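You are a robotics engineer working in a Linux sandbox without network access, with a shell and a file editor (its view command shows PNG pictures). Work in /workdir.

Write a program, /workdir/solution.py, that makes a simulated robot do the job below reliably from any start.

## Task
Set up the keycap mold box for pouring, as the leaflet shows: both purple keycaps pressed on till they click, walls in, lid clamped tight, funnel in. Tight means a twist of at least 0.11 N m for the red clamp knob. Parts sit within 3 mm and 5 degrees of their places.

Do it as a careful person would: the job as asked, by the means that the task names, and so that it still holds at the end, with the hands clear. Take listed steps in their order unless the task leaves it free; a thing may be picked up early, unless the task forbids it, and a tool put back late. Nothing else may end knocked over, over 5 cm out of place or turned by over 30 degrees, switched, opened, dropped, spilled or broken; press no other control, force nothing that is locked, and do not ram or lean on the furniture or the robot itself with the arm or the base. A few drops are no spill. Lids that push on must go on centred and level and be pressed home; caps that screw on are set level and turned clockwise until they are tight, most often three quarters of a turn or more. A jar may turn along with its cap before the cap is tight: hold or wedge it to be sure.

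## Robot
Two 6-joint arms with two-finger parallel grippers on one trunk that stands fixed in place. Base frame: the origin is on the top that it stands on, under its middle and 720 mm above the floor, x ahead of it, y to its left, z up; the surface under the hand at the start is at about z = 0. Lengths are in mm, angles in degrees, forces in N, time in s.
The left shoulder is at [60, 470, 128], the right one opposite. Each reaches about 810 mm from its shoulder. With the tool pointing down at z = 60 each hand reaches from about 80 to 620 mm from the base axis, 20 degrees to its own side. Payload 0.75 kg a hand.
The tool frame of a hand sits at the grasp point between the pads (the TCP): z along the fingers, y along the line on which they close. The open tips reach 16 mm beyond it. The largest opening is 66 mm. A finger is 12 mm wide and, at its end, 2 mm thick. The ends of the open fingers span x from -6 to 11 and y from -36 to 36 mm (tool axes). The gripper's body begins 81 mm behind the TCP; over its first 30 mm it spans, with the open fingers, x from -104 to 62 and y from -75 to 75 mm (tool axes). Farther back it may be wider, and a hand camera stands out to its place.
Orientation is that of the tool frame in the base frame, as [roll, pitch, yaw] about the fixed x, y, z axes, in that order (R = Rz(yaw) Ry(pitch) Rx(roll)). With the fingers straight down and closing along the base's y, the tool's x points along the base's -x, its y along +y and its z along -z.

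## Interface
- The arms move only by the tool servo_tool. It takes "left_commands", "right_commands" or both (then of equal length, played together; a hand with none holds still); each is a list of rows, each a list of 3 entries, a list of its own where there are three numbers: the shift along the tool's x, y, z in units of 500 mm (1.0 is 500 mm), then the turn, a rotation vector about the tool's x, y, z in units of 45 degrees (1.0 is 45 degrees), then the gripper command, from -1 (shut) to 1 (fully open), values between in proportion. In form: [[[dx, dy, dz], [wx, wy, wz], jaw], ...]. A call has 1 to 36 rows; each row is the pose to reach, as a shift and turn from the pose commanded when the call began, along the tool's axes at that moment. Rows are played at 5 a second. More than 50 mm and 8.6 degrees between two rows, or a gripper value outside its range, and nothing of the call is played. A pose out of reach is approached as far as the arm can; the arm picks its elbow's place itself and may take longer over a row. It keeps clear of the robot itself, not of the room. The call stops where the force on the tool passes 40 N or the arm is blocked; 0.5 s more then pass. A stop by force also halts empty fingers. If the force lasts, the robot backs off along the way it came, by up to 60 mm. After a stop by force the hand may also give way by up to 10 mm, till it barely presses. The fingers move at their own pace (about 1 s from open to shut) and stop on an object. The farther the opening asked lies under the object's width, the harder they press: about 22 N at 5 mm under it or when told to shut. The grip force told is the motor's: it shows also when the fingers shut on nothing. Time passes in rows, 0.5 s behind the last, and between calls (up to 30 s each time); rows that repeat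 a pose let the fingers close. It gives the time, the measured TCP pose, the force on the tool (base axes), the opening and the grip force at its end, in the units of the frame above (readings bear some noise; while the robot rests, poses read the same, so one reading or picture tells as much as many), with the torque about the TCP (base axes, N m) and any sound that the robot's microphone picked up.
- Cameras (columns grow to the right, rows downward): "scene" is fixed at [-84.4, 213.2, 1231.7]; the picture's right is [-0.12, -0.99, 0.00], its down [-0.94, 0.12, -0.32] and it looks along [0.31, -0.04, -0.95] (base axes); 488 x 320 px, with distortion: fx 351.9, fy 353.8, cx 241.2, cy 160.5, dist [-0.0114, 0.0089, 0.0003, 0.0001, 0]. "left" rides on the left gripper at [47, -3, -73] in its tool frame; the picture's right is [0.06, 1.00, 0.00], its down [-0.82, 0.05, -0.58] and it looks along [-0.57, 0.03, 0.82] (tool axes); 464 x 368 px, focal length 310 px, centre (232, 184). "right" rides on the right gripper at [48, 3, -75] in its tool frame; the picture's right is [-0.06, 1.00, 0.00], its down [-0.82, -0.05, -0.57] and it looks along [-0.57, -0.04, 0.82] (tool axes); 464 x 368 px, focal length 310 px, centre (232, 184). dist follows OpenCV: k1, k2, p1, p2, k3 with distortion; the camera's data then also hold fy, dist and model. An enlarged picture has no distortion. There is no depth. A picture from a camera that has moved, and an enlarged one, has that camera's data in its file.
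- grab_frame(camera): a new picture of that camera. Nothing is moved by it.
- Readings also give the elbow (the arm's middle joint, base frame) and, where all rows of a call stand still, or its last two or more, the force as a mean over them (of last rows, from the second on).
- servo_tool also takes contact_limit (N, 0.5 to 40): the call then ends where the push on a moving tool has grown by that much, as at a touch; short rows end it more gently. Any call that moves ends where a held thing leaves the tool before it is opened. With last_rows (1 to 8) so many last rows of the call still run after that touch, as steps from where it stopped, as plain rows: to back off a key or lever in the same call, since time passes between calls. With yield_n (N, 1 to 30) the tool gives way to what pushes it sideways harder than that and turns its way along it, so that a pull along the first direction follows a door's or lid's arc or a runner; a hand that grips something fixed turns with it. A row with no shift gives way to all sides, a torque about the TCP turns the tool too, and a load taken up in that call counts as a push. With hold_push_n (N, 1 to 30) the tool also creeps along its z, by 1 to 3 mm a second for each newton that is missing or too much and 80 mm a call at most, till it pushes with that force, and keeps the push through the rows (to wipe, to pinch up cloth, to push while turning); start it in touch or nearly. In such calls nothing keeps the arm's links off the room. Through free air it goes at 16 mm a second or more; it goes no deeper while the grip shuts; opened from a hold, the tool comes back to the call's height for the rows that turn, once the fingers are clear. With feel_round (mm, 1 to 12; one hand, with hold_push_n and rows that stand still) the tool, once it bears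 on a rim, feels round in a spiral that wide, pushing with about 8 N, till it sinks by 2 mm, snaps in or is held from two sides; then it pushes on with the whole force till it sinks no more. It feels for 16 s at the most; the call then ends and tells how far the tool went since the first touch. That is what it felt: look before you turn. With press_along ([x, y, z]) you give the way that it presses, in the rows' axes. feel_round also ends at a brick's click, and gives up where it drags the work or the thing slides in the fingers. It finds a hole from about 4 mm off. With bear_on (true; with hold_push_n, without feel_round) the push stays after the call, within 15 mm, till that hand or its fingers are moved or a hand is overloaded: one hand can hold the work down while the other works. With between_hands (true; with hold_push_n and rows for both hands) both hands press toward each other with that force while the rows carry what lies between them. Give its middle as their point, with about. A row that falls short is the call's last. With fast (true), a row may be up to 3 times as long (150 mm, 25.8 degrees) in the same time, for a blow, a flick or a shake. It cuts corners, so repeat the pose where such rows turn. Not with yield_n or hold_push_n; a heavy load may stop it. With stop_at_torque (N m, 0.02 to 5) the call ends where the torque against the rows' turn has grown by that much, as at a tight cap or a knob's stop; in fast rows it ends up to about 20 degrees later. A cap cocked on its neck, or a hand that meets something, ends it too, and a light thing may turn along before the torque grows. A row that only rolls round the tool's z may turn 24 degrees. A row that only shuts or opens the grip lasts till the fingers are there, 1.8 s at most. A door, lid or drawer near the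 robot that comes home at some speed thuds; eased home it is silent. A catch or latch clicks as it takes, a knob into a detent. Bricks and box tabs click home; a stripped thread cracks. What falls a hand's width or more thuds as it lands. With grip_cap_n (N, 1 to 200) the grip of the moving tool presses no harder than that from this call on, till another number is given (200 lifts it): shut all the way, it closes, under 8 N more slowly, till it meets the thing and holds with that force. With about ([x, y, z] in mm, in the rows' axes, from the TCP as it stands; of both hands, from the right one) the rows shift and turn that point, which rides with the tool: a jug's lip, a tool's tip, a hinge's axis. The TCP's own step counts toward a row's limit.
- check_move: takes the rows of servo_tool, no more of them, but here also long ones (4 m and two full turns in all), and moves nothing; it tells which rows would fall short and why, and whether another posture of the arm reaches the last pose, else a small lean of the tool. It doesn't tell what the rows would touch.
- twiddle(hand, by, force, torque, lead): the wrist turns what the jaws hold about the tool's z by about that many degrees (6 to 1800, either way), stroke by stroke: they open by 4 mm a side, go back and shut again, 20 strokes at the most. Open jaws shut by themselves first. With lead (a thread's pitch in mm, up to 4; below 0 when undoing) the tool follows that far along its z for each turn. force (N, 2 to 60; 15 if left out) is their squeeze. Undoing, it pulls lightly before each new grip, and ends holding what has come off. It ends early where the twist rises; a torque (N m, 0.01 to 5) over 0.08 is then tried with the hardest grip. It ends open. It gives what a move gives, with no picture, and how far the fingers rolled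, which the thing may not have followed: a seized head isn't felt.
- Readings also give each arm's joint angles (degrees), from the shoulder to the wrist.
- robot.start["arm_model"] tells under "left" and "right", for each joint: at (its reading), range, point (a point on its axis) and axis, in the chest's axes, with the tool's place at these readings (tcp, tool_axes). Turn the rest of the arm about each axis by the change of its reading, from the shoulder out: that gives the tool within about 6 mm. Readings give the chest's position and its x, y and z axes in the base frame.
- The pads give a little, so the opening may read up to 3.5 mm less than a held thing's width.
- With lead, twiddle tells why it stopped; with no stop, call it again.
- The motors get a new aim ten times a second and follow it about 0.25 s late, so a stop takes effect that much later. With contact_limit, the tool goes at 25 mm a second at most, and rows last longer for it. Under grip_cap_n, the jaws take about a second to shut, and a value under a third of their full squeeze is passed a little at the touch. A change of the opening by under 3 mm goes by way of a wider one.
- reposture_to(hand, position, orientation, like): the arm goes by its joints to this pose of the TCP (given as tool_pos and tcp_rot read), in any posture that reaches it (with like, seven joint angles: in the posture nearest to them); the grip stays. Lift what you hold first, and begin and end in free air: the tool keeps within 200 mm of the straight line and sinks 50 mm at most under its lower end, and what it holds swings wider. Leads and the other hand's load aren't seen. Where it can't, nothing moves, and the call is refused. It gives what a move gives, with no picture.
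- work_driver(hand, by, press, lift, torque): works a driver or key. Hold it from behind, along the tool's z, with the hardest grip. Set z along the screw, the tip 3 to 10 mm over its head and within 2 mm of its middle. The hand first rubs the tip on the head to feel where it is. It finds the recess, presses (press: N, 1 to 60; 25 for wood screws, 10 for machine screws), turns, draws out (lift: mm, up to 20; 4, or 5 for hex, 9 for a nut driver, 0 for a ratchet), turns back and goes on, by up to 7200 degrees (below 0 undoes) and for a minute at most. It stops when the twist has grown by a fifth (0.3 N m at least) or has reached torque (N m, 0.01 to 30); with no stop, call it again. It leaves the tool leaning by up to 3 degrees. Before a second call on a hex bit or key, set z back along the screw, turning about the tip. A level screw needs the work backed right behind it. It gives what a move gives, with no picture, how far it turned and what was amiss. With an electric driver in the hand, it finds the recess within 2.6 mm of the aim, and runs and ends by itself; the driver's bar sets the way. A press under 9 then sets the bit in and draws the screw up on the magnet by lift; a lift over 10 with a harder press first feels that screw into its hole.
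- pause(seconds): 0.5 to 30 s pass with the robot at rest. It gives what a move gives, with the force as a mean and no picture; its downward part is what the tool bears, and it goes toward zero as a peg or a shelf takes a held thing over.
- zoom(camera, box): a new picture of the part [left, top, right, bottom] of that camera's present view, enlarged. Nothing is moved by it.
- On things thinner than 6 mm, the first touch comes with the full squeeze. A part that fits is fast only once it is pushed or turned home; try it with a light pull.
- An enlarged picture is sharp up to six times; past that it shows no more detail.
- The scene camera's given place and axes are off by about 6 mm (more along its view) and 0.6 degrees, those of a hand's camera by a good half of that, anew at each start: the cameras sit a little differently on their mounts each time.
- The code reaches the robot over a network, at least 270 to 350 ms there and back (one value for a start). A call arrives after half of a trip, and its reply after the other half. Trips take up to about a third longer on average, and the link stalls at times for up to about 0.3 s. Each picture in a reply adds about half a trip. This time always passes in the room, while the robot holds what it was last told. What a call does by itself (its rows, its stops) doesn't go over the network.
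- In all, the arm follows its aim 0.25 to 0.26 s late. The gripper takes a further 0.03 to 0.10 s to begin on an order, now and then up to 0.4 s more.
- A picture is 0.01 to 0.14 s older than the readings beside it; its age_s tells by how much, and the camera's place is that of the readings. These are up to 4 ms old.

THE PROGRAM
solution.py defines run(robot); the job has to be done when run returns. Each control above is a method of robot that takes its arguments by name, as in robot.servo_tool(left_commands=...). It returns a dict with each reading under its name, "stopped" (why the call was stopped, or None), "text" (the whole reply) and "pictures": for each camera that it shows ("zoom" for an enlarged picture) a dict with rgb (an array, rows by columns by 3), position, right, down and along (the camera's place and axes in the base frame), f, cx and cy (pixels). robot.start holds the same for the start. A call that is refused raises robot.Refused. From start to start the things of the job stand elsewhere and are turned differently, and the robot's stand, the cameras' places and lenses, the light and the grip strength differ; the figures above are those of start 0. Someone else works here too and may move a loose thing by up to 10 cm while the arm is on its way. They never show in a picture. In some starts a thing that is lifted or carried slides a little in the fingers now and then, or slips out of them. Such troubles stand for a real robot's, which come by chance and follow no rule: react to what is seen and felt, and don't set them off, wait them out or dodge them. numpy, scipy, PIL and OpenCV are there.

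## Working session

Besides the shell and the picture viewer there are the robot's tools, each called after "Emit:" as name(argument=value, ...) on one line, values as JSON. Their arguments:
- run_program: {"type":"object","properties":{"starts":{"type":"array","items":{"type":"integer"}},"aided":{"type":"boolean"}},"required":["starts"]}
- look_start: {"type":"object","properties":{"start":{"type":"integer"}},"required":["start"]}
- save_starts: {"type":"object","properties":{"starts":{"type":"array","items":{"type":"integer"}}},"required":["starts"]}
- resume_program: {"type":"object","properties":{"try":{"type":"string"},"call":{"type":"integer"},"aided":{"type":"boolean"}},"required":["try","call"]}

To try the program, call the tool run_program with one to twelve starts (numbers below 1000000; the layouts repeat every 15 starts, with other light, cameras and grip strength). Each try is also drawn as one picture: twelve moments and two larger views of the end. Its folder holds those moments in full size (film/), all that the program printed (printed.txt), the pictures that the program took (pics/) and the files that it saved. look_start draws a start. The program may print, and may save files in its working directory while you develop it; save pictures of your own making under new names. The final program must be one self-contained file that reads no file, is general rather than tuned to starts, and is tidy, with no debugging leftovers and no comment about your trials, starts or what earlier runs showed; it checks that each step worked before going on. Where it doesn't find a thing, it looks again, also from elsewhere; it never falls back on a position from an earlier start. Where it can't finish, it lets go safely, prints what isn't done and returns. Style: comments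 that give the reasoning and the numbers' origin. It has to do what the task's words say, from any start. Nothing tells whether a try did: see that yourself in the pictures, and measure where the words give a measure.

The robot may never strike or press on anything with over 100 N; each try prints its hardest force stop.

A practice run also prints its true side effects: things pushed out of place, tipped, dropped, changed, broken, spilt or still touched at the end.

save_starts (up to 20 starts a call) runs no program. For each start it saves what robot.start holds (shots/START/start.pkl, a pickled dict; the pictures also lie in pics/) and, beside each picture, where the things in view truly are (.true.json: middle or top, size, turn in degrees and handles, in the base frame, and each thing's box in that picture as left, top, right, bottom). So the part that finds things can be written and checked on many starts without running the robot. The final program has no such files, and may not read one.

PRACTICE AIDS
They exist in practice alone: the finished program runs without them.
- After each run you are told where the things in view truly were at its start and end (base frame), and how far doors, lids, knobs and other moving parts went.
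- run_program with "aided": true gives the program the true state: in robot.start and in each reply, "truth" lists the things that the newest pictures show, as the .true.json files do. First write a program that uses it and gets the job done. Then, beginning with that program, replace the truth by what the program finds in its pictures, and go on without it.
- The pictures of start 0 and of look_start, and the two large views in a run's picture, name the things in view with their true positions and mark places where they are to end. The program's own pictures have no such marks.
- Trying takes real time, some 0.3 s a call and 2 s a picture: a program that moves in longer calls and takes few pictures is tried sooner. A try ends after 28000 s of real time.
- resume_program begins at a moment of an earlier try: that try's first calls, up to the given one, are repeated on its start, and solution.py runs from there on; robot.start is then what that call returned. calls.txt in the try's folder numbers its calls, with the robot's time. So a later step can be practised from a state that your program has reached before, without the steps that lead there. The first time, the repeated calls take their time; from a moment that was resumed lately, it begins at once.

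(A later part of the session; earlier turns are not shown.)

```bash
cd /workdir/dev; ls -la; wc -l p*.py rec.py; cat build.sh; cat p0_head.py p1_geometry.py p2_shape.py p3_models.py
```

```text
total 556
drwxr-xr-x 2 agent agent   4096 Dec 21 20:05 .
drwxr-xr-x 8 agent agent   4096 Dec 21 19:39 ..
-rw-r--r-- 1 agent agent    612 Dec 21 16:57 a2.py
-rw-r--r-- 1 agent agent 243134 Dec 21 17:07 a3.pkl
-rw-r--r-- 1 agent agent   1354 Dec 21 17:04 a3.py
-rw-r--r-- 1 agent agent   1585 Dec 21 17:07 a3b.py
-rw-r--r-- 1 agent agent   1921 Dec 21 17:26 a3c.py
-rw-r--r-- 1 agent agent   1158 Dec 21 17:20 a4.py
-rw-r--r-- 1 agent agent    558 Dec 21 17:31 a5.py
-rw-r--r-- 1 agent agent   1337 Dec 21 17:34 a6.py
-rw-r--r-- 1 agent agent   1525 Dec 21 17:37 a7.py
-rw-r--r-- 1 agent agent    850 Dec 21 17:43 a8.py
-rw-r--r-- 1 agent agent    956 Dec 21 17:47 a9.py
-rw-r--r-- 1 agent agent   2712 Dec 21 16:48 ba0.py
-rwxr-xr-x 1 agent agent    416 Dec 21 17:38 build.sh
-rw-r--r-- 1 agent agent    920 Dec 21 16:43 exp1.py
-rw-r--r-- 1 agent agent    957 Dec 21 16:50 exp2.py
-rw-r--r-- 1 agent agent   2087 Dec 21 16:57 exp3.py
-rw-r--r-- 1 agent agent   2153 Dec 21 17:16 exp4.py
-rw-r--r-- 1 agent agent   2075 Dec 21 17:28 exp5.py
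-rw-r--r-- 1 agent agent   2471 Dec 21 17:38 exp6.py
-rw-r--r-- 1 agent agent   1195 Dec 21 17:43 exp7.py
-rw-r--r-- 1 agent agent   3660 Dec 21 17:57 exp8.py
-rw-r--r-- 1 agent agent   2525 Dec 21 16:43 exp_common.py
-rw-r--r-- 1 agent agent   1131 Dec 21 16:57 kin0.py
-rw-r--r-- 1 agent agent    369 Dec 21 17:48 lib.py
-rw-r--r-- 1 agent agent   6399 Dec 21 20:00 mock.py
-rw-r--r-- 1 agent agent   6966 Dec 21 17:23 mounts.pkl
-rwxr-xr-x 1 agent agent    207 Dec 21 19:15 n.sh
-rw-r--r-- 1 agent agent    219 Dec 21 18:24 p0_head.py
-rw-r--r-- 1 agent agent   2629 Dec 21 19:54 p1_geometry.py
-rw-r--r-- 1 agent agent   8109 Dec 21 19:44 p2_shape.py
-rw-r--r-- 1 agent agent   7518 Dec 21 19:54 p3_models.py
-rw-r--r-- 1 agent agent   9782 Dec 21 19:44 p4_fit.py
-rw-r--r-- 1 agent agent   5099 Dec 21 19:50 p4a_kinds.py
-rw-r--r-- 1 agent agent   6450 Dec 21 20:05 p4b_find.py
-rw-r--r-- 1 agent agent   2127 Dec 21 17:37 p5_chain.py
-rw-r--r-- 1 agent agent   9068 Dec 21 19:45 p6_arm.py
-rw-r--r-- 1 agent agent  20295 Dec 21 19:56 p7_bench.py
-rw-r--r-- 1 agent agent   7897 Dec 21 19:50 p8_job.py
-rw-r--r-- 1 agent agent  22800 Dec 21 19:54 p9_job.py
-rw-r--r-- 1 agent agent   3624 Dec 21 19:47 rec.py
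-rw-r--r-- 1 agent agent    585 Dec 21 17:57 sheet.py
-rw-r--r-- 1 agent agent    229 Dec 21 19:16 t1.py
-rw-r--r-- 1 agent agent    852 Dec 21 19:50 t2.py
-rw-r--r-- 1 agent agent    580 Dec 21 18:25 t3.py
-rw-r--r-- 1 agent agent   2993 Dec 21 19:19 t4.py
-rw-r--r-- 1 agent agent   1771 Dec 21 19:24 t5.py
-rw-r--r-- 1 agent agent   1804 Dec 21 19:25 t6.py
-rw-r--r-- 1 agent agent    524 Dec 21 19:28 t7.py
-rw-r--r-- 1 agent agent    943 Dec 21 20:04 t8.py
-rw-r--r-- 1 agent agent    488 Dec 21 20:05 t9.py
-rw-r--r-- 1 agent agent   2032 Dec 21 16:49 t_base.py
-rw-r--r-- 1 agent agent   1379 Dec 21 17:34 t_base2.py
-rw-r--r-- 1 agent agent   1781 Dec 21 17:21 t_fing.py
-rw-r--r-- 1 agent agent   3306 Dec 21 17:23 t_fing2.py
-rw-r--r-- 1 agent agent   2876 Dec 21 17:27 t_parts.py
-rw-r--r-- 1 agent agent   2570 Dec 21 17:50 t_survey.py
-rw-r--r-- 1 agent agent   4911 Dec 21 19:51 tools.py
    10 p0_head.py
    97 p1_geometry.py
   149 p2_shape.py
   162 p3_models.py
   184 p4_fit.py
    87 p4a_kinds.py
   111 p4b_find.py
    36 p5_chain.py
   174 p6_arm.py
   353 p7_bench.py
   146 p8_job.py
   459 p9_job.py
    56 rec.py
  2024 total
#!/bin/bash
# build.sh extra... : library modules + extras -> solution.py
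cd /workdir/dev
python3 - "$@" <<'P'
import sys,glob
parts=[open(f).read().strip('\n') for f in sorted(glob.glob('p[0-9]*.py'))+sys.argv[1:]]
open('/workdir/solution.py','w').write('\n\n\n'.join(parts)+'\n')
P
python3 -m pyflakes /workdir/solution.py 2>/dev/null | head; python3 -c "import ast;ast.parse(open('/workdir/solution.py').read())"
import collections
import copy
import functools
import itertools

import cv2
import numpy as np
from scipy.optimize import least_squares
from scipy.spatial import ConvexHull
from scipy.spatial.transform import Rotation
# ======================================================================================
# Poses: 4 x 4 matrices, lengths in mm, angles in degrees unless a name says otherwise
# ======================================================================================

EX, EY, EZ = np.eye(3)


def pose(R=None, p=(0, 0, 0)):
    T = np.eye(4)
    if R is not None:
        T[:3, :3] = R
    T[:3, 3] = p
    return T


def shift(x=0.0, y=0.0, z=0.0):
    return pose(p=(x, y, z))


def turn(axis, degrees):
    return pose(cv2.Rodrigues(unit(axis) * np.radians(degrees))[0])


def inv(T):
    return pose(T[:3, :3].T, -T[:3, :3].T @ T[:3, 3])


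def apply(T, points):
    return np.asarray(points, float) @ T[:3, :3].T + T[:3, 3]


def unit(v):
    v = np.asarray(v, float)
    return v / np.maximum(np.linalg.norm(v, axis=-1, keepdims=True), 1e-12)


def norm(v):
    return float(np.linalg.norm(v))


def rotvec(R):
    """The rotation vector of a matrix, in radians."""
    return Rotation.from_matrix(R[:3, :3]).as_rotvec()


def nudge(T, step):
    """T shifted by step[:3] and turned about its own origin by step[3:] (outer axes, radians)."""
    return pose(cv2.Rodrigues(np.array(step[3:], float))[0] @ T[:3, :3], T[:3, 3] + step[:3])


def difference(A, B):
    """The step with nudge(B, step) == A."""
    return np.r_[A[:3, 3] - B[:3, 3], rotvec(A[:3, :3] @ B[:3, :3].T)]


def apart(A, B):
    """The distance and the angle between two poses."""
    d = difference(A, B)
    return norm(d[:3]), np.degrees(norm(d[3:]))


def angle(a, b):
    return float(np.degrees(np.arccos(np.clip(unit(a) @ unit(b), -1, 1))))


def heading(v):
    return float(np.degrees(np.arctan2(v[1], v[0])))


def wrap(degrees, period=360.0):
    return (degrees + period / 2) % period - period / 2


def swing(a, b):
    """The shortest turn that takes direction a to direction b."""
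    axis = np.cross(unit(a), unit(b))
    if norm(axis) < 1e-9:
        axis = np.cross(a, EX if abs(unit(a)[0]) < 0.9 else EY)
    return turn(axis, angle(a, b))


def line(A, B, length=30.0, degrees=5.0):
    """Poses from just after A up to B, on a straight line and no farther apart than asked."""
    distance, turned = apart(A, B)
    count = int(max(1, np.ceil(distance / length), np.ceil(turned / degrees)))
    step = difference(B, A)
    return [nudge(A, step * k / count) for k in range(1, count + 1)]


def flat(T):
    """A pose laid flat on the table: only its x, y and heading are kept."""
    return shift(*T[:2, 3]) @ turn(EZ, heading(T[:3, 0]))


def tilt(T):
    """How far a pose's z axis is from upright."""
    return angle(T[:3, 2], EZ)
# ======================================================================================
# Shapes: the edges that a picture of a thing shows, and the solids that hide them
# ======================================================================================


def rectangle(half_x, half_y, z, at=(0, 0)):
    return [(at[0] + sx * half_x, at[1] + sy * half_y, z) for sx, sy in ((1, -1), (1, 1), (-1, 1), (-1, -1))]


class Shape:
    """Points on a thing's edges and round faces, and convex solids that stand for its body.

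    An edge point is a row: place, tangent, the normals of its two faces, bevel radius, tone.
    The tone tells whether the thing is brighter (1) or darker (-1) than what lies round it.
    """

    def __init__(self, step=1.5, least=2, rough=0.2):
        self.step, self.least = step, least     # the points' spacing, and how many a short edge should have
        self.rough = rough                  # how far the real thing's edges may be from these
        self.edges = np.zeros((0, 14))
        self.rounds = np.zeros((0, 7))      # axis x, axis y, radius, z, normal (out, up), tone
        self.solids = []                    # planes n.x <= d, as rows (n, d)
        self.hulls = []                     # the corners of each solid

    def edge(self, a, b, n1, n2, bevel=0.0, tone=0):
        a, b = np.array(a, float), np.array(b, float)
        count = max(2, min(self.least, int(4 * norm(b - a))), int(round(norm(b - a) / self.step)))
        along = (np.arange(count)[:, None] + 0.5) / count
        rest = np.tile(np.r_[unit(b - a), unit(n1), unit(n2), bevel, tone], (count, 1))
        self.edges = np.vstack([self.edges, np.c_[a + along * (b - a), rest]])

    def solid(self, points):
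        hull = ConvexHull(points)
        planes = np.unique(hull.equations.round(6), axis=0)
        self.solids.append(planes * [1, 1, 1, -1])
        self.hulls.append(np.asarray(points, float)[hull.vertices])

    @property
    def corners(self):
        return np.vstack(self.hulls)

    def block(self, low, high):
        self.solid(np.array(list(itertools.product(*zip(low, high))), float))

    def prism(self, *outlines, bevel=0.0, tone=0, convex=True):
        """A body through outlines, from its foot up. They run anticlockwise seen from above."""
        rings = np.array(outlines, float)
        sides = unit(np.cross(np.roll(rings[:-1], -1, 1) - rings[:-1], np.diff(rings, axis=0)))
        faces = np.concatenate([0 * rings[:1] - EZ, sides, 0 * rings[:1] + EZ])
        for level, i in np.ndindex(rings.shape[:2]):
            j = (i + 1) % rings.shape[1]
            self.edge(rings[level, i], rings[level, j], faces[level, i], faces[level + 1, i], bevel, tone)
            if level and np.cross(faces[level, i], faces[level, j])[2] > 0:     # an outer corner
                self.edge(rings[level - 1, j], rings[level, j], faces[level, i], faces[level, j], bevel, tone)
        if convex:
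            self.solid(rings.reshape(-1, 3))

    def box(self, half_x, half_y, z0, z1, at=(0, 0), bevel=0.0, tone=0):
        self.prism(*(rectangle(half_x - bevel, half_y - bevel, z, at) for z in (z0 + bevel, z1 - bevel)),
                   bevel=bevel, tone=tone)

    def ring(self, radius, z, n1, n2, at=(0, 0), tone=0):
        """A circular edge; its faces' normals are given as (outward, upward)."""
        count = max(10, int(2 * np.pi * radius / self.step))
        a = 2 * np.pi * (np.arange(count) + 0.5) / count
        out = np.c_[np.cos(a), np.sin(a), 0 * a]
        rows = np.c_[out * radius + [at[0], at[1], z], np.cross(EZ, out),
                     unit(out * n1[0] + EZ * n1[1]), unit(out * n2[0] + EZ * n2[1]),
                     0 * a, 0 * a + tone]
        self.edges = np.vstack([self.edges, rows])

    def lathe(self, profile, at=(0, 0), tone=0, solid=True):
        """A round face from its (radius, z) profile, bottom up. Only its outline shows."""
        profile = np.array(profile, float)
        for a, b in zip(profile, profile[1:]):
            count = max(1, int(round(norm(b - a) / self.step)))
            normal = unit([b[1] - a[1], a[0] - b[0]])
            rows = [np.r_[at, a + (b - a) * (k + 0.5) / count, normal, tone] for k in range(count)]
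            self.rounds = np.vstack([self.rounds, rows])
        if solid:
            around = np.radians(np.arange(0, 360, 30))
            self.solid(np.array([(at[0] + r * np.cos(t), at[1] + r * np.sin(t), z)
                                 for r, z in profile for t in around]))

    def add(self, other, T):
        """Take in another shape, which stands upright at pose T."""
        edges, rounds = other.edges.copy(), other.rounds.copy()
        edges[:, :12] = (edges[:, :12].reshape(-1, 3) @ T[:3, :3].T).reshape(-1, 12)
        edges[:, :3] += T[:3, 3]
        rounds[:, :2] = rounds[:, :2] @ T[:2, :2].T + T[:2, 3]
        rounds[:, 3] += T[2, 3]
        self.edges, self.rounds = np.vstack([self.edges, edges]), np.vstack([self.rounds, rounds])
        for planes in other.solids:
            normals = planes[:, :3] @ T[:3, :3].T
            self.solids.append(np.c_[normals, planes[:, 3] + normals @ T[:3, 3]])
        self.hulls += [apply(T, hull) for hull in other.hulls]

    def gaps(self, points):
        """About how far each point is from the solids; below zero inside."""
        return np.min([(points @ planes[:, :3].T - planes[:, 3]).max(1) for planes in self.solids], axis=0)

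    def distance(self, points, far=40.0):
        """About how far the nearest of the points is from the solids, up to `far`."""
        corners = self.corners
        points = points[np.all((points > corners.min(0) - far) & (points < corners.max(0) + far), axis=1)]
        return min(far, self.gaps(points).min()) if len(points) else far

    def outline(self, eye):
        """Edge points that face an eye: place, tangent, outward way, tone, whether on the outline,
        and whether their face is seen at a grazing angle."""
        e = self.edges
        view = unit(eye - e[:, :3])
        f1, f2 = np.sum(e[:, 6:9] * view, 1), np.sum(e[:, 9:12] * view, 1)
        keep = (np.maximum(f1, f2) > 0.02) & (np.abs(np.sum(e[:, 3:6] * view, 1)) < 0.97)
        e, view, rim = e[keep], view[keep], (np.minimum(f1, f2) <= 0.02)[keep]
        grazed = np.maximum(f1, f2)[keep] < 0.45
        middle = unit(e[:, 6:9] + e[:, 9:12])
        out = unit(np.cross(e[:, 3:6], view))
        out *= np.where(np.sum(out * middle, 1) < 0, -1, 1)[:, None]
        places = e[:, :3] + e[:, 12:13] * np.where(rim[:, None], out, middle)
        parts = [(places, e[:, 3:6], out, e[:, 13] * rim, rim, grazed)]

        # A round face's outline lies where its normal is square to the line of sight.
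        r = self.rounds
        to_eye = eye[:2] - r[:, :2]
        cosine = ((r[:, 4] * r[:, 2] + r[:, 5] * (r[:, 3] - eye[2]))
                  / (r[:, 4] * np.linalg.norm(to_eye, axis=1) + 1e-9))
        keep = np.abs(cosine) < 0.995
        r, to_eye, cosine = r[keep], to_eye[keep], cosine[keep]
        for sign in (1, -1):
            a = np.arctan2(to_eye[:, 1], to_eye[:, 0]) + sign * np.arccos(cosine)
            radial = np.c_[np.cos(a), np.sin(a), 0 * a]
            places = np.c_[r[:, :2], r[:, 3]] + radial * r[:, 2:3]
            out = radial * r[:, 4:5] + EZ * r[:, 5:6]
            parts.append((places, unit(np.cross(out, eye - places)), out, r[:, 6], r[:, 2] > 0, r[:, 2] > 0))
        return [np.concatenate(column) for column in zip(*parts)]

    def hides(self, points, eye, margin=-0.1):
        """Which points lie behind or inside a solid (grown by margin), seen from eye."""
        hidden = np.zeros(len(points), bool)
        rays = eye - points
        for planes in self.solids:
            room = planes[:, 3] + margin - points @ planes[:, :3].T
            rate = rays @ planes[:, :3].T
            cut = room / np.where(np.abs(rate) < 1e-9, 1e-9, rate)
            enter = np.where(rate < -1e-9, cut, 0).max(1)
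            leave = np.where(rate >= -1e-9, cut, 1).min(1)
            hidden |= np.maximum(enter, 0) < np.minimum(leave, 1)
        return hidden
# ======================================================================================
# The kit and the hand. Sizes were measured by fitting these shapes to enlarged pictures.
# A thing's origin is the middle of its underside, x along its length, z up.
# ======================================================================================

PLATE_TOP, PEDESTAL_TOP, POST_TOP, STUD_TOP = 14.0, 17.6, 47.0, 66.0
STUD_X, STEM_X = 68.0, 15.0
WALL_HEIGHT, LID_THICKNESS, KNOB_HEIGHT, FUNNEL_HEIGHT = 34.0, 6.0, 14.0, 42.0
BOARD_TOP, RAIL_TOP, BOARD_HALF = 7.0, 15.0, np.array([300.0, 110.0])
RAILS = np.array([203.0, 40.0])     # the middle between the lid's two rails, on the board


def base_shape():
    s = Shape(1.2)
    s.box(81, 44.7, 1.4, PLATE_TOP, bevel=1.3)
    x0, x1, x2, x3 = 36.2, 41.05, 47.0, 51.8    # each post is an L round a small pillar,
    y0, y1, y2, y3 = 16.15, 21.0, 27.0, 31.85   # with a slot 6 wide on two sides of it
    for a in (1, -1):
        s.box(6.4, 6.4, PLATE_TOP - 0.3, PEDESTAL_TOP, at=(a * STEM_X, 0), bevel=0.3, tone=1)
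        stud = (a * STUD_X, 0)
        s.lathe([(2.95, PLATE_TOP), (2.95, STUD_TOP - 1)], at=stud)
        s.ring(1.95, STUD_TOP, (0, 1), (1, 1), at=stud)
        s.ring(2.95, STUD_TOP - 1, (1, 0), (1, 1), at=stud)
        s.ring(2.95, PLATE_TOP, (1, 0), (0, -1), at=stud)
        for b in (1, -1):
            for plan in ([(x3, y3), (x0, y3), (x0, y2), (x1, y2), (x1, y1), (x2, y1), (x2, y0), (x3, y0)],
                         [(x0, y0), (x1, y0), (x1, y1), (x0, y1)]):
                plan = [(a * x, b * y) for x, y in plan][::a * b]
                s.prism([(x, y, PLATE_TOP) for x, y in plan], [(x, y, POST_TOP) for x, y in plan],
                        tone=-1, convex=False)
            for xa, xb, ya, yb in ((x0, x1, y0, y1), (x0, x3, y2, y3), (x2, x3, y0, y3), (x1, x3, y1, y3)):
                s.block((a * xa, b * ya, PLATE_TOP), (a * xb, b * yb, POST_TOP))
    return s


def keycap_shape():
    s = Shape(0.5)
    s.prism(rectangle(8.95, 8.95, 0), rectangle(7.65, 7.65, 8.4))
    s.ring(6.15, 8.4, (1, 0.3), (0, -1))
    slopes = np.radians([0, 22.5, 45, 67.5, 89])
    s.lathe(np.c_[6.15 * np.cos(slopes), 8.4 + 6.35 * np.sin(slopes)])
    return s


def wall_shape(length):
    s = Shape(2.0, least=20)
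    s.prism(rectangle(length / 2, 2.5, 0), rectangle(length / 2, 2.5, WALL_HEIGHT - 1.2),
            rectangle(length / 2 - 1.2, 1.3, WALL_HEIGHT))
    return s


def lid_shape():
    s = Shape(1.0)
    s.box(79.4, 28.2, 0, LID_THICKNESS, bevel=0.3)
    for x, radius in ((STUD_X, 3.3), (-STUD_X, 3.3), (30, 1.4), (-30, 1.4), (0, 6.65)):
        s.ring(radius, LID_THICKNESS, (0, 1), (-1, 0), at=(x, 0))
    return s


def knob_shape():
    s = Shape(0.6, rough=0.5)       # its side is fluted
    s.lathe([(12.75, 0), (12.75, KNOB_HEIGHT - 0.6)])
    s.ring(12.75, 0, (1, 0), (0, -1))
    s.ring(12.55, KNOB_HEIGHT, (1, 0), (0, 1))
    s.ring(3.4, KNOB_HEIGHT, (0, 1), (-1, 0))
    return s


def funnel_shape():
    s = Shape(0.8)
    s.lathe([(5.2, 0), (5.2, 11)])
    s.lathe([(12, 11), (12, 13), (21, 30), (21, FUNNEL_HEIGHT)], solid=False)
    section = [(4.2, 11), (12, 11), (12, 13), (21, 30), (21, FUNNEL_HEIGHT), (20.3, FUNNEL_HEIGHT), (4.2, 15)]
    for start in range(0, 360, 30):         # the bowl is hollow, so it is made of wedges
        s.solid(np.array([apply(turn(EZ, start + side), (r, 0, z)) for side in (0, 30) for r, z in section]))
    s.ring(5.2, 0, (1, 0), (0, -1))
    s.ring(12, 11, (1, 0), (0, -1))
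    s.ring(4, 15, (-1, 0), (-1, 1))
    s.ring(21, 30, (1, 0), (1, -0.5))
    s.ring(21, FUNNEL_HEIGHT, (1, 0), (0, 1))
    s.ring(19.5, FUNNEL_HEIGHT, (0, 1), (-1, 0))
    return s


def board_shape():
    """The kit's board, with the walls' two racks, the lid's two rails and the funnel's ring."""
    s = Shape(3.0)
    s.box(*BOARD_HALF, 0, BOARD_TOP)
    for y in (5, 60):
        for side in (1, -1):
            s.box(81, 3.5, BOARD_TOP, 17, at=(-197, y + 6.5 * side))
    for x in (-42, 42):
        s.box(4, 40, BOARD_TOP, RAIL_TOP, at=RAILS + (x, 0))
    s.lathe([(17, BOARD_TOP), (17, 21)], at=(263, -60))
    s.ring(17, 21, (1, 0), (0, 1), at=(263, -60))
    return s


def leaflet_shape():
    """A sheet that leans back on its stand, facing -y: its outline, its grid and its dark last panel."""
    s = Shape(4.0)
    face = shift(y=-96) @ turn(EX, 62)
    strokes = [((x, 0), (x, 302)) for x in (-210, 210)] + [((-210, y), (210, y)) for y in (0, 302)]
    strokes += [((x, 9), (x, 275)) for x in (-201, -67, 67, 201)] + [((-201, y), (201, y)) for y in (9, 98, 186, 275)]
    strokes += [((x, 12), (x, 82)) for x in (73, 196)] + [((73, y), (196, y)) for y in (12, 82)]
    for a, b in strokes:
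        s.edge(apply(face, (*a, 0)), apply(face, (*b, 0)), face[:3, 2], face[:3, 2])
    s.solid(np.array([(x, y, z) for x in (-210, 210) for y, z in ((-95, 0), (47, 266), (97, 0))], float))
    return s


def trunk_shape():
    """The robot's mast, which leans back, and the feet of its arms, in the base frame."""
    s = Shape()
    s.lathe([(55, 0), (55, 60)])
    s.lathe([(38, 60), (38, 110)])
    s.solid(np.array([apply(turn(EZ, a), (26, 0, 0)) + end
                      for a in range(0, 360, 45) for end in ((0, 0, 90), (-170, 0, 560))]))
    for y in (470, -470):
        s.lathe([(104, 0), (104, 19)], at=(60, y))
        s.lathe([(76, 19), (76, 190)], at=(60, y))
    return s


OPEN = 66.0
# A finger from its tip back: z, least and most x, and its inner and outer face beyond the jaws' gap.
FINGER = [(16, -1.8, 8.0, 0.0, 1.8), (-40, -22.4, 19.6, 5.7, 26.4), (-48, -26, 28.5, 5.4, 42), (-81, -32, 28.5, 5.4, 42)]
TIP_X, TIP_Z = 3.1, 16.0


@functools.lru_cache(maxsize=None)
def hand_shape(opening):
    """The hand in its tool frame, with those edges of the fingers that its own camera sees sharply."""
    s = Shape(0.7)
    for side in (1, -1):
        def at(x, beyond, z):
            return x, side * (opening / 2 + beyond), z
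        s.edge(at(7.93, -0.03, 16), at(-1.72, -0.06, 16), EZ, -side * EY, tone=-1)
        s.edge(at(-1.72, -0.06, 16), at(-18.67, 4.68, -30), (-1, 0, 0.3), -side * EY, tone=-1)
        s.edge(at(8.1, 1.76, 16), at(14.29, 15.41, -15), (1, 0, 0.2), (-0.2, side, 0.4), tone=-1)
        for pair in zip(FINGER, FINGER[1:]):
            s.solid(np.array([at(x, beyond, row[0]) for row in pair for x in row[1:3] for beyond in row[3:]]))
    return s


@functools.lru_cache(maxsize=None)
def finger_points(opening):
    """Points on the fingers' outside, closest together at the tips."""
    z, *bounds = np.array(FINGER, float)[::-1].T
    points = []
    for level in (16, 13, 10, 6, 2, -3, -9, -16, -24, -32, -40, -48, -60, -72):
        x0, x1, inner, outer = (np.interp(level, z, bound) for bound in bounds)
        points += itertools.product(np.linspace(x0, x1, 4 if level > -10 else 7),
                                    [side * (opening / 2 + beyond) for side in (1, -1) for beyond in (inner, outer)], [level])
    return np.array(points, float)


# The gripper's body as the task gives it, continued up to the wrist, and room for the camera.
BODY_POINTS = np.array([*itertools.product(np.linspace(-104, 62, 12), np.linspace(-75, 75, 11), [-81]),
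                        *itertools.product(np.linspace(-104, 62, 6), np.linspace(-75, 75, 6), [-111]),
                        *itertools.product(np.linspace(-60, 60, 4), np.linspace(-60, 60, 4), [-160, -220]),
                        *itertools.product([35, 60], [-15, 15], [-68])], float)
```

```bash
cd /workdir/dev; cat p4_fit.py p4a_kinds.py p4b_find.py
```

```text
# ======================================================================================
# Pictures, and fitting a shape's edges to them
# ======================================================================================


class Picture:
    """A picture with its camera's pose (x right, y down, z along the view) and lens."""

    def __init__(self, data, camera=None):
        self.rgb = np.ascontiguousarray(data["rgb"][:, :, :3])
        self.f = float(data["f"])
        # The given centre counts from the picture's corner, array indices from a pixel's middle.
        self.centre = np.array([data["cx"], data["cy"]], float) - 0.5
        self.size = np.array(self.rgb.shape[1::-1])
        self.camera = given_camera(data) if camera is None else camera
        self.blockers = []                  # (shape, pose) of what may stand in front: the fingers
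        self.smooth = cv2.GaussianBlur(self.rgb.astype(np.float32), (0, 0), 0.8)

    @property
    def eye(self):
        return self.camera[:3, 3]

    def seen_from(self, frame):
        """The same picture, with its camera and blockers given in another frame."""
        other = copy.copy(self)
        other.camera = inv(frame) @ self.camera
        other.blockers = [(shape, inv(frame) @ T) for shape, T in self.blockers]
        return other

    def project(self, points):
        c = apply(inv(self.camera), points)
        return c[..., :2] / np.maximum(c[..., 2:], 1.0) * self.f + self.centre

    def ray(self, pixel):
        pixel = np.asarray(pixel, float)
        flat = (pixel - self.centre) / self.f
        return unit(np.concatenate([flat, np.ones_like(flat[..., :1])], -1)) @ self.camera[:3, :3].T

    def on_level(self, pixel, z):
        """Where the ray through a pixel meets the height z."""
        ray = self.ray(pixel)
        return self.eye + ray * (z - self.eye[2]) / np.minimum(ray[..., 2:], -1e-3)

    def scale(self, point):
        """Pixels per mm at a point."""
        return self.f / max((np.asarray(point) - self.eye) @ self.camera[:3, 2], 1.0)

    def shows(self, points, border=2, others=()):
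        """Which points are inside the frame and not behind the fingers or the other things."""
        points = np.atleast_2d(points)
        pixels = self.project(points)
        seen = np.all((pixels > border) & (pixels < self.size - 1 - border), axis=1)
        for shape, T, margin in [(s, T, 0.7) for s, T in self.blockers] + [(s, T, 0.3) for s, T in others]:
            back = inv(T)
            seen[seen] = ~shape.hides(apply(back, points[seen]), apply(back, self.eye), margin)
        return seen

    def silhouette(self, things, window=None):
        """Which pixels the solids of these (shape, pose) cover, in a window (left, top, right, bottom)."""
        left, top, right, bottom = (0, 0, *self.size) if window is None else window
        mask = np.zeros((bottom - top, right - left), np.uint8)
        for shape, T in things:
            for hull in shape.hulls:
                pixels = np.clip(self.project(apply(T, hull)) - (left, top), -3e4, 3e4)
                cv2.fillConvexPoly(mask, cv2.convexHull(np.round(8 * pixels).astype(np.int32)), 1, shift=3)
        return mask > 0

    def colours(self, pixels):
        xy = np.asarray(pixels, np.float32)
        flat = xy.reshape(len(xy), -1, 2)
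        found = cv2.remap(self.smooth, flat, None, cv2.INTER_LINEAR, borderMode=cv2.BORDER_REPLICATE)
        return found.reshape(xy.shape[:-1] + (3,))


def given_camera(data):
    axes = np.c_[data["right"], data["down"], data["along"]]
    return pose(Rotation.from_matrix(axes).as_matrix(), data["position"])


Paint = collections.namedtuple("Paint", "hue span saturation")


def paint_score(colours, paint):
    """From 0 to 1, how well colours match a paint. Brightness is left out, as the light differs."""
    red, green, blue = np.moveaxis(np.asarray(colours, np.float32), -1, 0)
    high, low = np.maximum(np.maximum(red, green), blue), np.minimum(np.minimum(red, green), blue)
    hue = np.degrees(np.arctan2(3 ** 0.5 * (green - blue), 2 * red - green - blue))
    return (np.clip(2 - np.abs(wrap(hue - paint.hue)) / paint.span, 0, 1)
            * np.clip(((high - low) / (high + 10) - paint.saturation) / 0.15 + 0.5, 0, 1))


Edges = collections.namedtuple("Edges", "places pixels across tones rim grazed")


def visible_edges(shape, T, picture, others=(), plain=False):
    """The shape's edge points that the picture shows, with their pixels and the outward way across them.

    On a thing of one plain colour, an edge with more of the thing behind it counts as an inner one.
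    """
    eye = apply(inv(T), picture.eye)
    places, tangents, outs, tones, rim, grazed = shape.outline(eye)
    keep = picture.shows(apply(T, places), others=others)
    keep[keep] = ~shape.hides(places[keep] + 0.05 * outs[keep], eye)
    places, tangents, outs, tones, rim, grazed = (column[keep] for column in (places, tangents, outs, tones, rim, grazed))
    if plain:
        rim = rim & ~shape.hides(2 * (places + 0.6 * outs) - eye, eye)
    pixels = picture.project(apply(T, places))
    along = unit(picture.project(apply(T, places + 0.1 * tangents)) - pixels)
    across = np.c_[-along[:, 1], along[:, 0]]
    outward = picture.project(apply(T, places + 0.1 * outs)) - pixels
    across *= np.where(np.sum(across * outward, 1) < 0, -1, 1)[:, None]
    return Edges(places, pixels, across, tones, rim, grazed)


def edge_candidates(picture, edges, reach, paint, count=4):
    """The clearest steps of colour on a line across each edge point: offsets (px) and merits."""
    _, pixels, across, tones, rim, grazed = edges
    reach = int(np.ceil(reach)) + 1
    offsets = np.arange(-reach - 1, reach + 2)
    along = np.c_[-across[:, 1], across[:, 0]]
    line = pixels[:, None] + offsets[None, :, None] * across[:, None]
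    colours = sum(picture.colours(line + k * along[:, None]) for k in (-1.2, 0, 1.2)) / 3
    change = (colours[:, 2:] - colours[:, :-2]) / 2
    strength = np.linalg.norm(change, axis=2)
    # Steps are judged against the local brightness, so that black on dark grey counts too.
    contrast = strength / (25 + colours[:, 1:-1].mean(2))
    merit = np.clip((contrast - 0.012) / 0.08, 0, 1) ** 0.7
    merit *= np.where(change.sum(2) * tones[:, None] > 0, 0.15, 1.0)
    if paint is not None:
        # On the outline of a coloured part its colour has to end; a shadow's edge is no good. But
        # the parts are glossy: at a grazing angle a face mirrors the bench and loses its colour.
        own = np.pad(paint_score(colours, paint), ((0, 0), (2, 2)), "edge")
        inside, outside = own[:, :-6], own[:, 6:]
        ends = np.maximum(2 * (inside - outside), 0.5 * grazed[:, None] * (1 - outside))
        merit *= np.clip(np.where(rim[:, None], ends, 0.6 * np.maximum(inside, outside)), 0.05, 1)
    left, middle, right = strength[:, :-2], strength[:, 1:-1], strength[:, 2:]
    merit = np.where((middle > left) & (middle >= right), merit[:, 1:-1], 0)
    exact = offsets[2:-2] + 0.5 * (left - right) / np.minimum(left - 2 * middle + right, -1e-6)
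    best = np.argsort(-merit, axis=1)[:, :count]
    merit = np.take_along_axis(merit, best, 1)
    return np.where(merit > 0, np.take_along_axis(exact, best, 1), 1e3), merit


Fit = collections.namedtuple("Fit", "pose score count weight")


def fit(shape, start, picture, reach, spread=(30, 30, 30, 20, 20, 20), paint=None, others=()):
    """Move a shape from `start` till its edges lie on those of the picture.

    reach is how far off (mm) the edges may be at first. `spread` (mm and degrees, outer axes)
    tells how far the pose may be from `start`. The score is the share of edge points that found
    their edge, and `weight` is the inverse covariance of the pose.
    """
    T = start.copy()
    stiffness = np.diag(1 / np.r_[spread[:3], np.radians(spread[3:])] ** 2)
    scale = picture.scale(T[:3, 3])
    # An edge is found to about a pixel, but in an enlarged picture the shape's own errors show.
    tolerance = np.clip(shape.rough * scale, 1.3, 12 * shape.rough)
    last = max(2.5, tolerance)
    stages = [reach * scale * 0.55 ** k for k in range(12) if reach * scale * 0.55 ** k > last]
    for pixel_reach in np.minimum(stages + [last, last], 80):
        edges = visible_edges(shape, T, picture, others, paint is not None)
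        places, pixels, across = edges[:3]
        if len(places) < 12:
            return Fit(T, 0.0, len(places), stiffness)
        offsets, merit = edge_candidates(picture, edges, pixel_reach, paint)
        # Neighbouring points err alike, so eight count as one. Inner edges are rounded and
        # shaded, so they count less than the outline.
        trust = np.where(edges.rim, 1.0, 0.4) / 8
        for sigma in np.array([0.6, 0.5, 0.4, 0.3]) * pixel_reach:
            points = apply(T, places)
            now = picture.project(points)
            miss = offsets - np.sum((now - pixels) * across, 1)[:, None]
            belief = merit * np.exp(-0.5 * (miss / sigma) ** 2)
            belief /= belief.sum(1, keepdims=True) + 0.15
            depth = (points - picture.eye) @ picture.camera[:3, 2]
            flat = np.sum((now - picture.centre) * across, 1)
            slope = np.c_[picture.f * across, -flat] / depth[:, None] @ picture.camera[:3, :3].T
            J = np.c_[slope, np.cross(points - T[:3, 3], slope)]
            weight = stiffness + J.T @ (J * (trust * belief.sum(1))[:, None]) / sigma ** 2
            pull = stiffness @ difference(start, T) + J.T @ (trust * np.sum(belief * miss, 1)) / sigma ** 2
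            T = nudge(T, np.linalg.solve(weight, pull))
    hits = np.any((np.abs(miss) < tolerance) & (merit > 0.15), axis=1)
    return Fit(T, float(trust @ hits / trust.sum()), len(places), weight)
# ======================================================================================
# The kinds of parts: how each looks, may lie and may be held, and where it goes
# ======================================================================================

Rest = collections.namedtuple("Rest", "attitude period")            # a way to lie; it repeats every `period` of yaw
Grasp = collections.namedtuple("Grasp", "pose width cost direct")   # the tool's pose in the part's frame


def grasps(point, width, bites, leans, closing=EY, approach=-EZ, direct=True, price=0.0):
    """Grasps whose fingertips end a bite beyond a point. A lean below zero lowers the camera's side.

    Only direct ones are fit for putting the part in; the others serve to set a fallen part upright.
    """
    found = []
    for lean, bite in itertools.product(leans, bites):
        along = apply(turn(closing, lean), approach)
        tool = pose(np.c_[np.cross(closing, along), closing, along], point) @ shift(-TIP_X, 0, bite - TIP_Z)
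        cost = price + ((abs(lean) / 15) ** 1.5 if direct else 3) + 0.6 * (bites[0] - bite)
        found.append(Grasp(tool, width, cost, direct))
    return found


class Kind:
    """`twins` are the turns that leave a part the same. `entry` is how far above its place it first
    meets what it goes into, and `seat` how far above its place pressing alone brings it."""

    def __init__(self, name, shape, paint, twins, rests, holds, places, entry, seat=0.0):
        self.name, self.shape, self.paint, self.grasps = name, shape, paint, holds
        self.places, self.entry, self.seat = places, entry, seat
        self.rests = [Rest(*rest) for rest in rests]
        self.twins = [turn(EZ, 360 * k / twins) for k in range(twins)]
        self.round = twins > 4
        corners = shape.corners
        self.middle = (corners.min(0) + corners.max(0)) / 2
        self.radius = np.linalg.norm(corners - self.middle, axis=1).max()

    def attitudes(self, rest, step):
        return [turn(EZ, yaw) @ rest.attitude for yaw in range(0, rest.period, step)]

    def levelled(self, T):
        """The resting attitude that is nearest to a pose."""
        if self.round:
            attitudes = [turn(EZ, heading(T[:3, 2]) + 90) @ rest.attitude for rest in self.rests]
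            return min(attitudes, key=lambda attitude: angle(attitude[:3, 2], T[:3, 2]))
        ups = [T[:3, :3] @ (rest.attitude @ twin)[2, :3] for rest in self.rests for twin in self.twins]
        return swing(max(ups, key=lambda up: up[2]), EZ) @ pose(T[:3, :3])

    def resting(self, attitude, point):
        """The pose of a part that rests at the height of a point, with its middle over it."""
        lowest = apply(attitude, self.shape.corners)[:, 2].min() - self.shape.corners[:, 2].min()
        return shift(*(point - np.r_[apply(attitude, self.middle)[:2], lowest])) @ attitude


UPRIGHT = np.eye(4)
LEANS = (-36, -24, -12, 0, 12, 24, 36)
STEEP = (-84, -66, -48, 48, 66, 84)
LID_LEVEL = PLATE_TOP + WALL_HEIGHT
LID_TOP = LID_LEVEL + LID_THICKNESS
SLOT_DEPTH = POST_TOP - PLATE_TOP


def wall_grasps(length, off_middle):
    return grasps((-off_middle, 0, 25), 5, (3, 1), LEANS)


# The angles of the rests are those at which two points of the shape touch the table.
KEYCAP = Kind("keycap", keycap_shape(), Paint(272, 18, 0.22), 4,
              [(UPRIGHT, 90), (turn(EX, 98.8), 360), (turn(EX, 126.5), 360)],
              grasps((0, 0, 5), 16.5, (2.5, 1, -0.5), LEANS) + grasps((0, 0, 5), 16.5, (2.5, 0), STEEP, direct=False)
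              + [grasp for x in (4, -4) for grasp in grasps((x, 0, 5), 16.5, (1.5,), LEANS[1:-1], price=2.5)],
              [shift(x, 0, 19) for x in (STEM_X, -STEM_X)], 4)
# The long wall is held 8 mm off its middle, so that the hand's camera sees both its ends.
LONG_WALL = Kind("long wall", wall_shape(81), Paint(163, 16, 0.22), 2, [(UPRIGHT, 180), (turn(EX, 90), 360)],
                 wall_grasps(81, 8), [shift(0, y, PLATE_TOP) for y in (24, -24)], SLOT_DEPTH)
SHORT_WALL = Kind("short wall", wall_shape(41), Paint(22, 5.5, 0.58), 2, [(UPRIGHT, 180), (turn(EX, 90), 360)],
                  wall_grasps(41, 0), [shift(x, 0, PLATE_TOP) @ turn(EZ, 90) for x in (44, -44)], SLOT_DEPTH)
LID = Kind("lid", lid_shape(), None, 2, [(UPRIGHT, 180)],
           grasps((0, 0, 3), 56.4, (2, 0.5, -1), LEANS),
           [shift(z=LID_LEVEL)], STUD_TOP - LID_LEVEL)
# A knob slips half way over its stud before its thread catches.
KNOB = Kind("knob", knob_shape(), Paint(2, 7, 0.38), 24, [(UPRIGHT, 1), (turn(EX, 90), 180)],
            grasps((0, 0, 7), 25.5, (3, 1), LEANS) + grasps((0, 0, 7), 25.5, (3,), STEEP, direct=False),
            [shift(x, 0, LID_TOP) for x in (STUD_X, -STUD_X)], STUD_TOP - LID_TOP, seat=6.0)
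FUNNEL = Kind("funnel", funnel_shape(), Paint(44, 7, 0.52), 24, [(UPRIGHT, 1), (turn(EX, 63), 360)],
              grasps((0, 0, 36.5), 42, (4,), (-48, *LEANS, 48)) + grasps((0, 0, 36.5), 42, (4,), STEEP, direct=False),
              [shift(z=LID_TOP - 11)], 11)
KINDS = [KEYCAP, LONG_WALL, SHORT_WALL, LID, KNOB, FUNNEL]      # in the leaflet's order
# ======================================================================================
# Finding things whose place isn't known
# ======================================================================================


def edge_maps(picture, blur):
    """For eight directions, where the picture has a clear edge across that direction, give or take `blur` px."""
    image = cv2.GaussianBlur(picture.smooth, (0, 0), max(0.25 * blur, 0.3))
    dx, dy = (cv2.Sobel(image, cv2.CV_32F, a, 1 - a, scale=1 / 8) for a in (1, 0))
    xx, xy, yy = (dx * dx).sum(2), (dx * dy).sum(2), (dy * dy).sum(2)
    direction = 0.5 * np.arctan2(2 * xy, xx - yy)
    contrast = np.sqrt(xx + yy) / (25 + image.mean(2)) * np.hypot(1, 0.3 * blur)
    merit = np.clip((contrast - 0.008) / 0.04, 0, 1)
    merit[cv2.dilate(picture.silhouette(picture.blockers).astype(np.uint8), np.ones((9, 9))) > 0] = 0
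    size = 2 * int(0.6 * blur) + 1
    maps = []
    for k in range(8):
        near = cv2.dilate(merit * np.cos(direction - np.float32(k * np.pi / 8)) ** 16, np.ones((size, size)))
        near = cv2.GaussianBlur(near, (0, 0), 0.4 * blur)
        # In a cluttered part of the picture there are edges everywhere, so they tell less.
        maps.append(near - 0.6 * cv2.blur(near, (6 * size + 1,) * 2))
    return np.pad(np.array(maps), ((0, 0), (1, 1), (1, 1)))


def search(shape, picture, around, span, turns, step, others=(), tries=5):
    """Find a shape that stands up to `span` (x, y) from a pose, turned by one of `turns` about the vertical."""
    centre = around[:3, 3]
    grid = np.array([(x, y, 0) for x in np.arange(-span[0], span[0] + 1, step)
                     for y in np.arange(-span[1], span[1] + 1, step)])
    maps = edge_maps(picture, max(step * picture.scale(centre), 2.0))
    moved = (grid @ picture.camera[:3, :3]).astype(np.float32)
    guesses = []
    for degrees in turns:
        T = nudge(around, np.r_[0, 0, 0, 0, 0, np.radians(degrees)])
        eye = apply(inv(T), picture.eye)
        places, tangents, outs, _, rim, _ = shape.outline(eye)
        keep = np.flatnonzero(~shape.hides(places + 0.05 * outs, eye) & (rim | (rim.mean() < 0.2)))
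        keep = keep[::1 + len(keep) // 130]
        points = apply(T, places[keep])
        along = picture.project(apply(T, places[keep] + tangents[keep])) - picture.project(points)
        bins = np.round(np.arctan2(along[:, 0], -along[:, 1]) * 8 / np.pi).astype(int) % 8
        c = apply(inv(picture.camera), points).astype(np.float32)[None] + moved[:, None]
        pixels = c[..., :2] * (picture.f / np.maximum(c[..., 2:], 1)) + (picture.centre + 1.5).astype(np.float32)
        pixels = np.clip(pixels, 0, picture.size + 1).astype(np.int32)
        scores = maps[bins, pixels[..., 1], pixels[..., 0]].mean(1)
        guesses += [(scores[i], shift(*grid[i]) @ T) for i in np.argsort(-scores)[:20]]
    starts = []
    for _, T in sorted(guesses, key=lambda guess: -guess[0]):
        if len(starts) < tries and all(apart(T, other)[0] > 2.5 * step or apart(T, other)[1] > 12 for other in starts):
            starts.append(T)
    fits = [fit(shape, T, picture, 1.5 * step, spread=(15, 15, 8, 3, 3, 6), others=others) for T in starts]
    return max(fits, key=lambda found: found.score * found.count ** 0.25)


def on_ray(kind, attitude, picture, pixel, level):
    """The pose of a part that rests in this attitude at a level, with its middle seen at a pixel."""
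    T = kind.resting(attitude, level * EZ)
    return shift(*picture.on_level(pixel, apply(T, kind.middle)[2])[:2]) @ T


def match_blob(kind, picture, blob, level, others):
    """The fit of a part to a blob of its colour, scored by its edges and by how well it covers the blob."""
    rows, columns = np.nonzero(blob)
    size = int(kind.radius * picture.scale(picture.on_level((columns[0], rows[0]), level)))
    left, top, right, bottom = window = np.clip(
        [columns.min() - size, rows.min() - size, columns.max() + size, rows.max() + size], 0, np.tile(picture.size, 2))
    free = ~picture.silhouette(picture.blockers, window)
    blob = cv2.morphologyEx(blob[top:bottom, left:right].astype(np.uint8), cv2.MORPH_CLOSE, np.ones((1 + size // 2,) * 2)) > 0

    def covered(T):
        return picture.silhouette([(kind.shape, T)], window) & free

    def centre(mask):
        return np.argwhere(mask).sum(0)[::-1] / max(mask.sum(), 1) + (left, top)

    def overlap(T):
        """Most parts stand upright, so other poses count a little less."""
        mask = covered(T)
        return (mask & blob).sum() / (mask | blob).sum() * (1.0 if tilt(T) < 35 else 0.9)

    def centred(attitude):
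        first = on_ray(kind, attitude, picture, centre(blob), level)
        return on_ray(kind, attitude, picture, 2 * centre(blob) - centre(covered(first)), level)

    starts = []
    for rest in kind.rests:
        poses = map(centred, kind.attitudes(rest, 15))
        starts += sorted(((overlap(T), T) for T in poses), key=lambda start: -start[0])[:4]
    most = max(share for share, _ in starts)
    fits = [fit(kind.shape, T, picture, 0.15 * kind.radius + 1.5, (10, 10, 4, 8, 8, 15), kind.paint, others)
            for share, T in starts if share >= 0.75 * most]
    return max((found._replace(score=found.score * overlap(found.pose)) for found in fits), key=lambda found: found.score)


def spot(kind, picture, level_at, others=(), ignored=()):
    """Find the parts of one kind by their colour and shape. Gives a list of fits.

    level_at tells how high a part seen at a pixel lies. What the `ignored` things cover is left out.
    """
    masked = cv2.dilate(picture.silhouette(ignored).astype(np.uint8), np.ones((7, 7))) > 0
    mask = (paint_score(picture.smooth, kind.paint) > 0.5) & ~picture.silhouette(picture.blockers) & ~masked
    mask = cv2.morphologyEx(mask.astype(np.uint8), cv2.MORPH_OPEN, np.ones((2, 2)))
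    count, labels, boxes, centres = cv2.connectedComponentsWithStats(mask)
    found = []
    for label in range(1, count):
        _, _, width, height, area = boxes[label]
        size = kind.radius * picture.scale(picture.on_level(centres[label], 15))
        # A blob far too large is something else of that colour, one far too small a speck or a glint.
        if size > 4 and 0.15 * size ** 2 < area < 6 * size ** 2 and 0.6 * size < max(width, height) < 3.5 * size:
            found.append(match_blob(kind, picture, labels == label, level_at(centres[label]), others))
    return found
```

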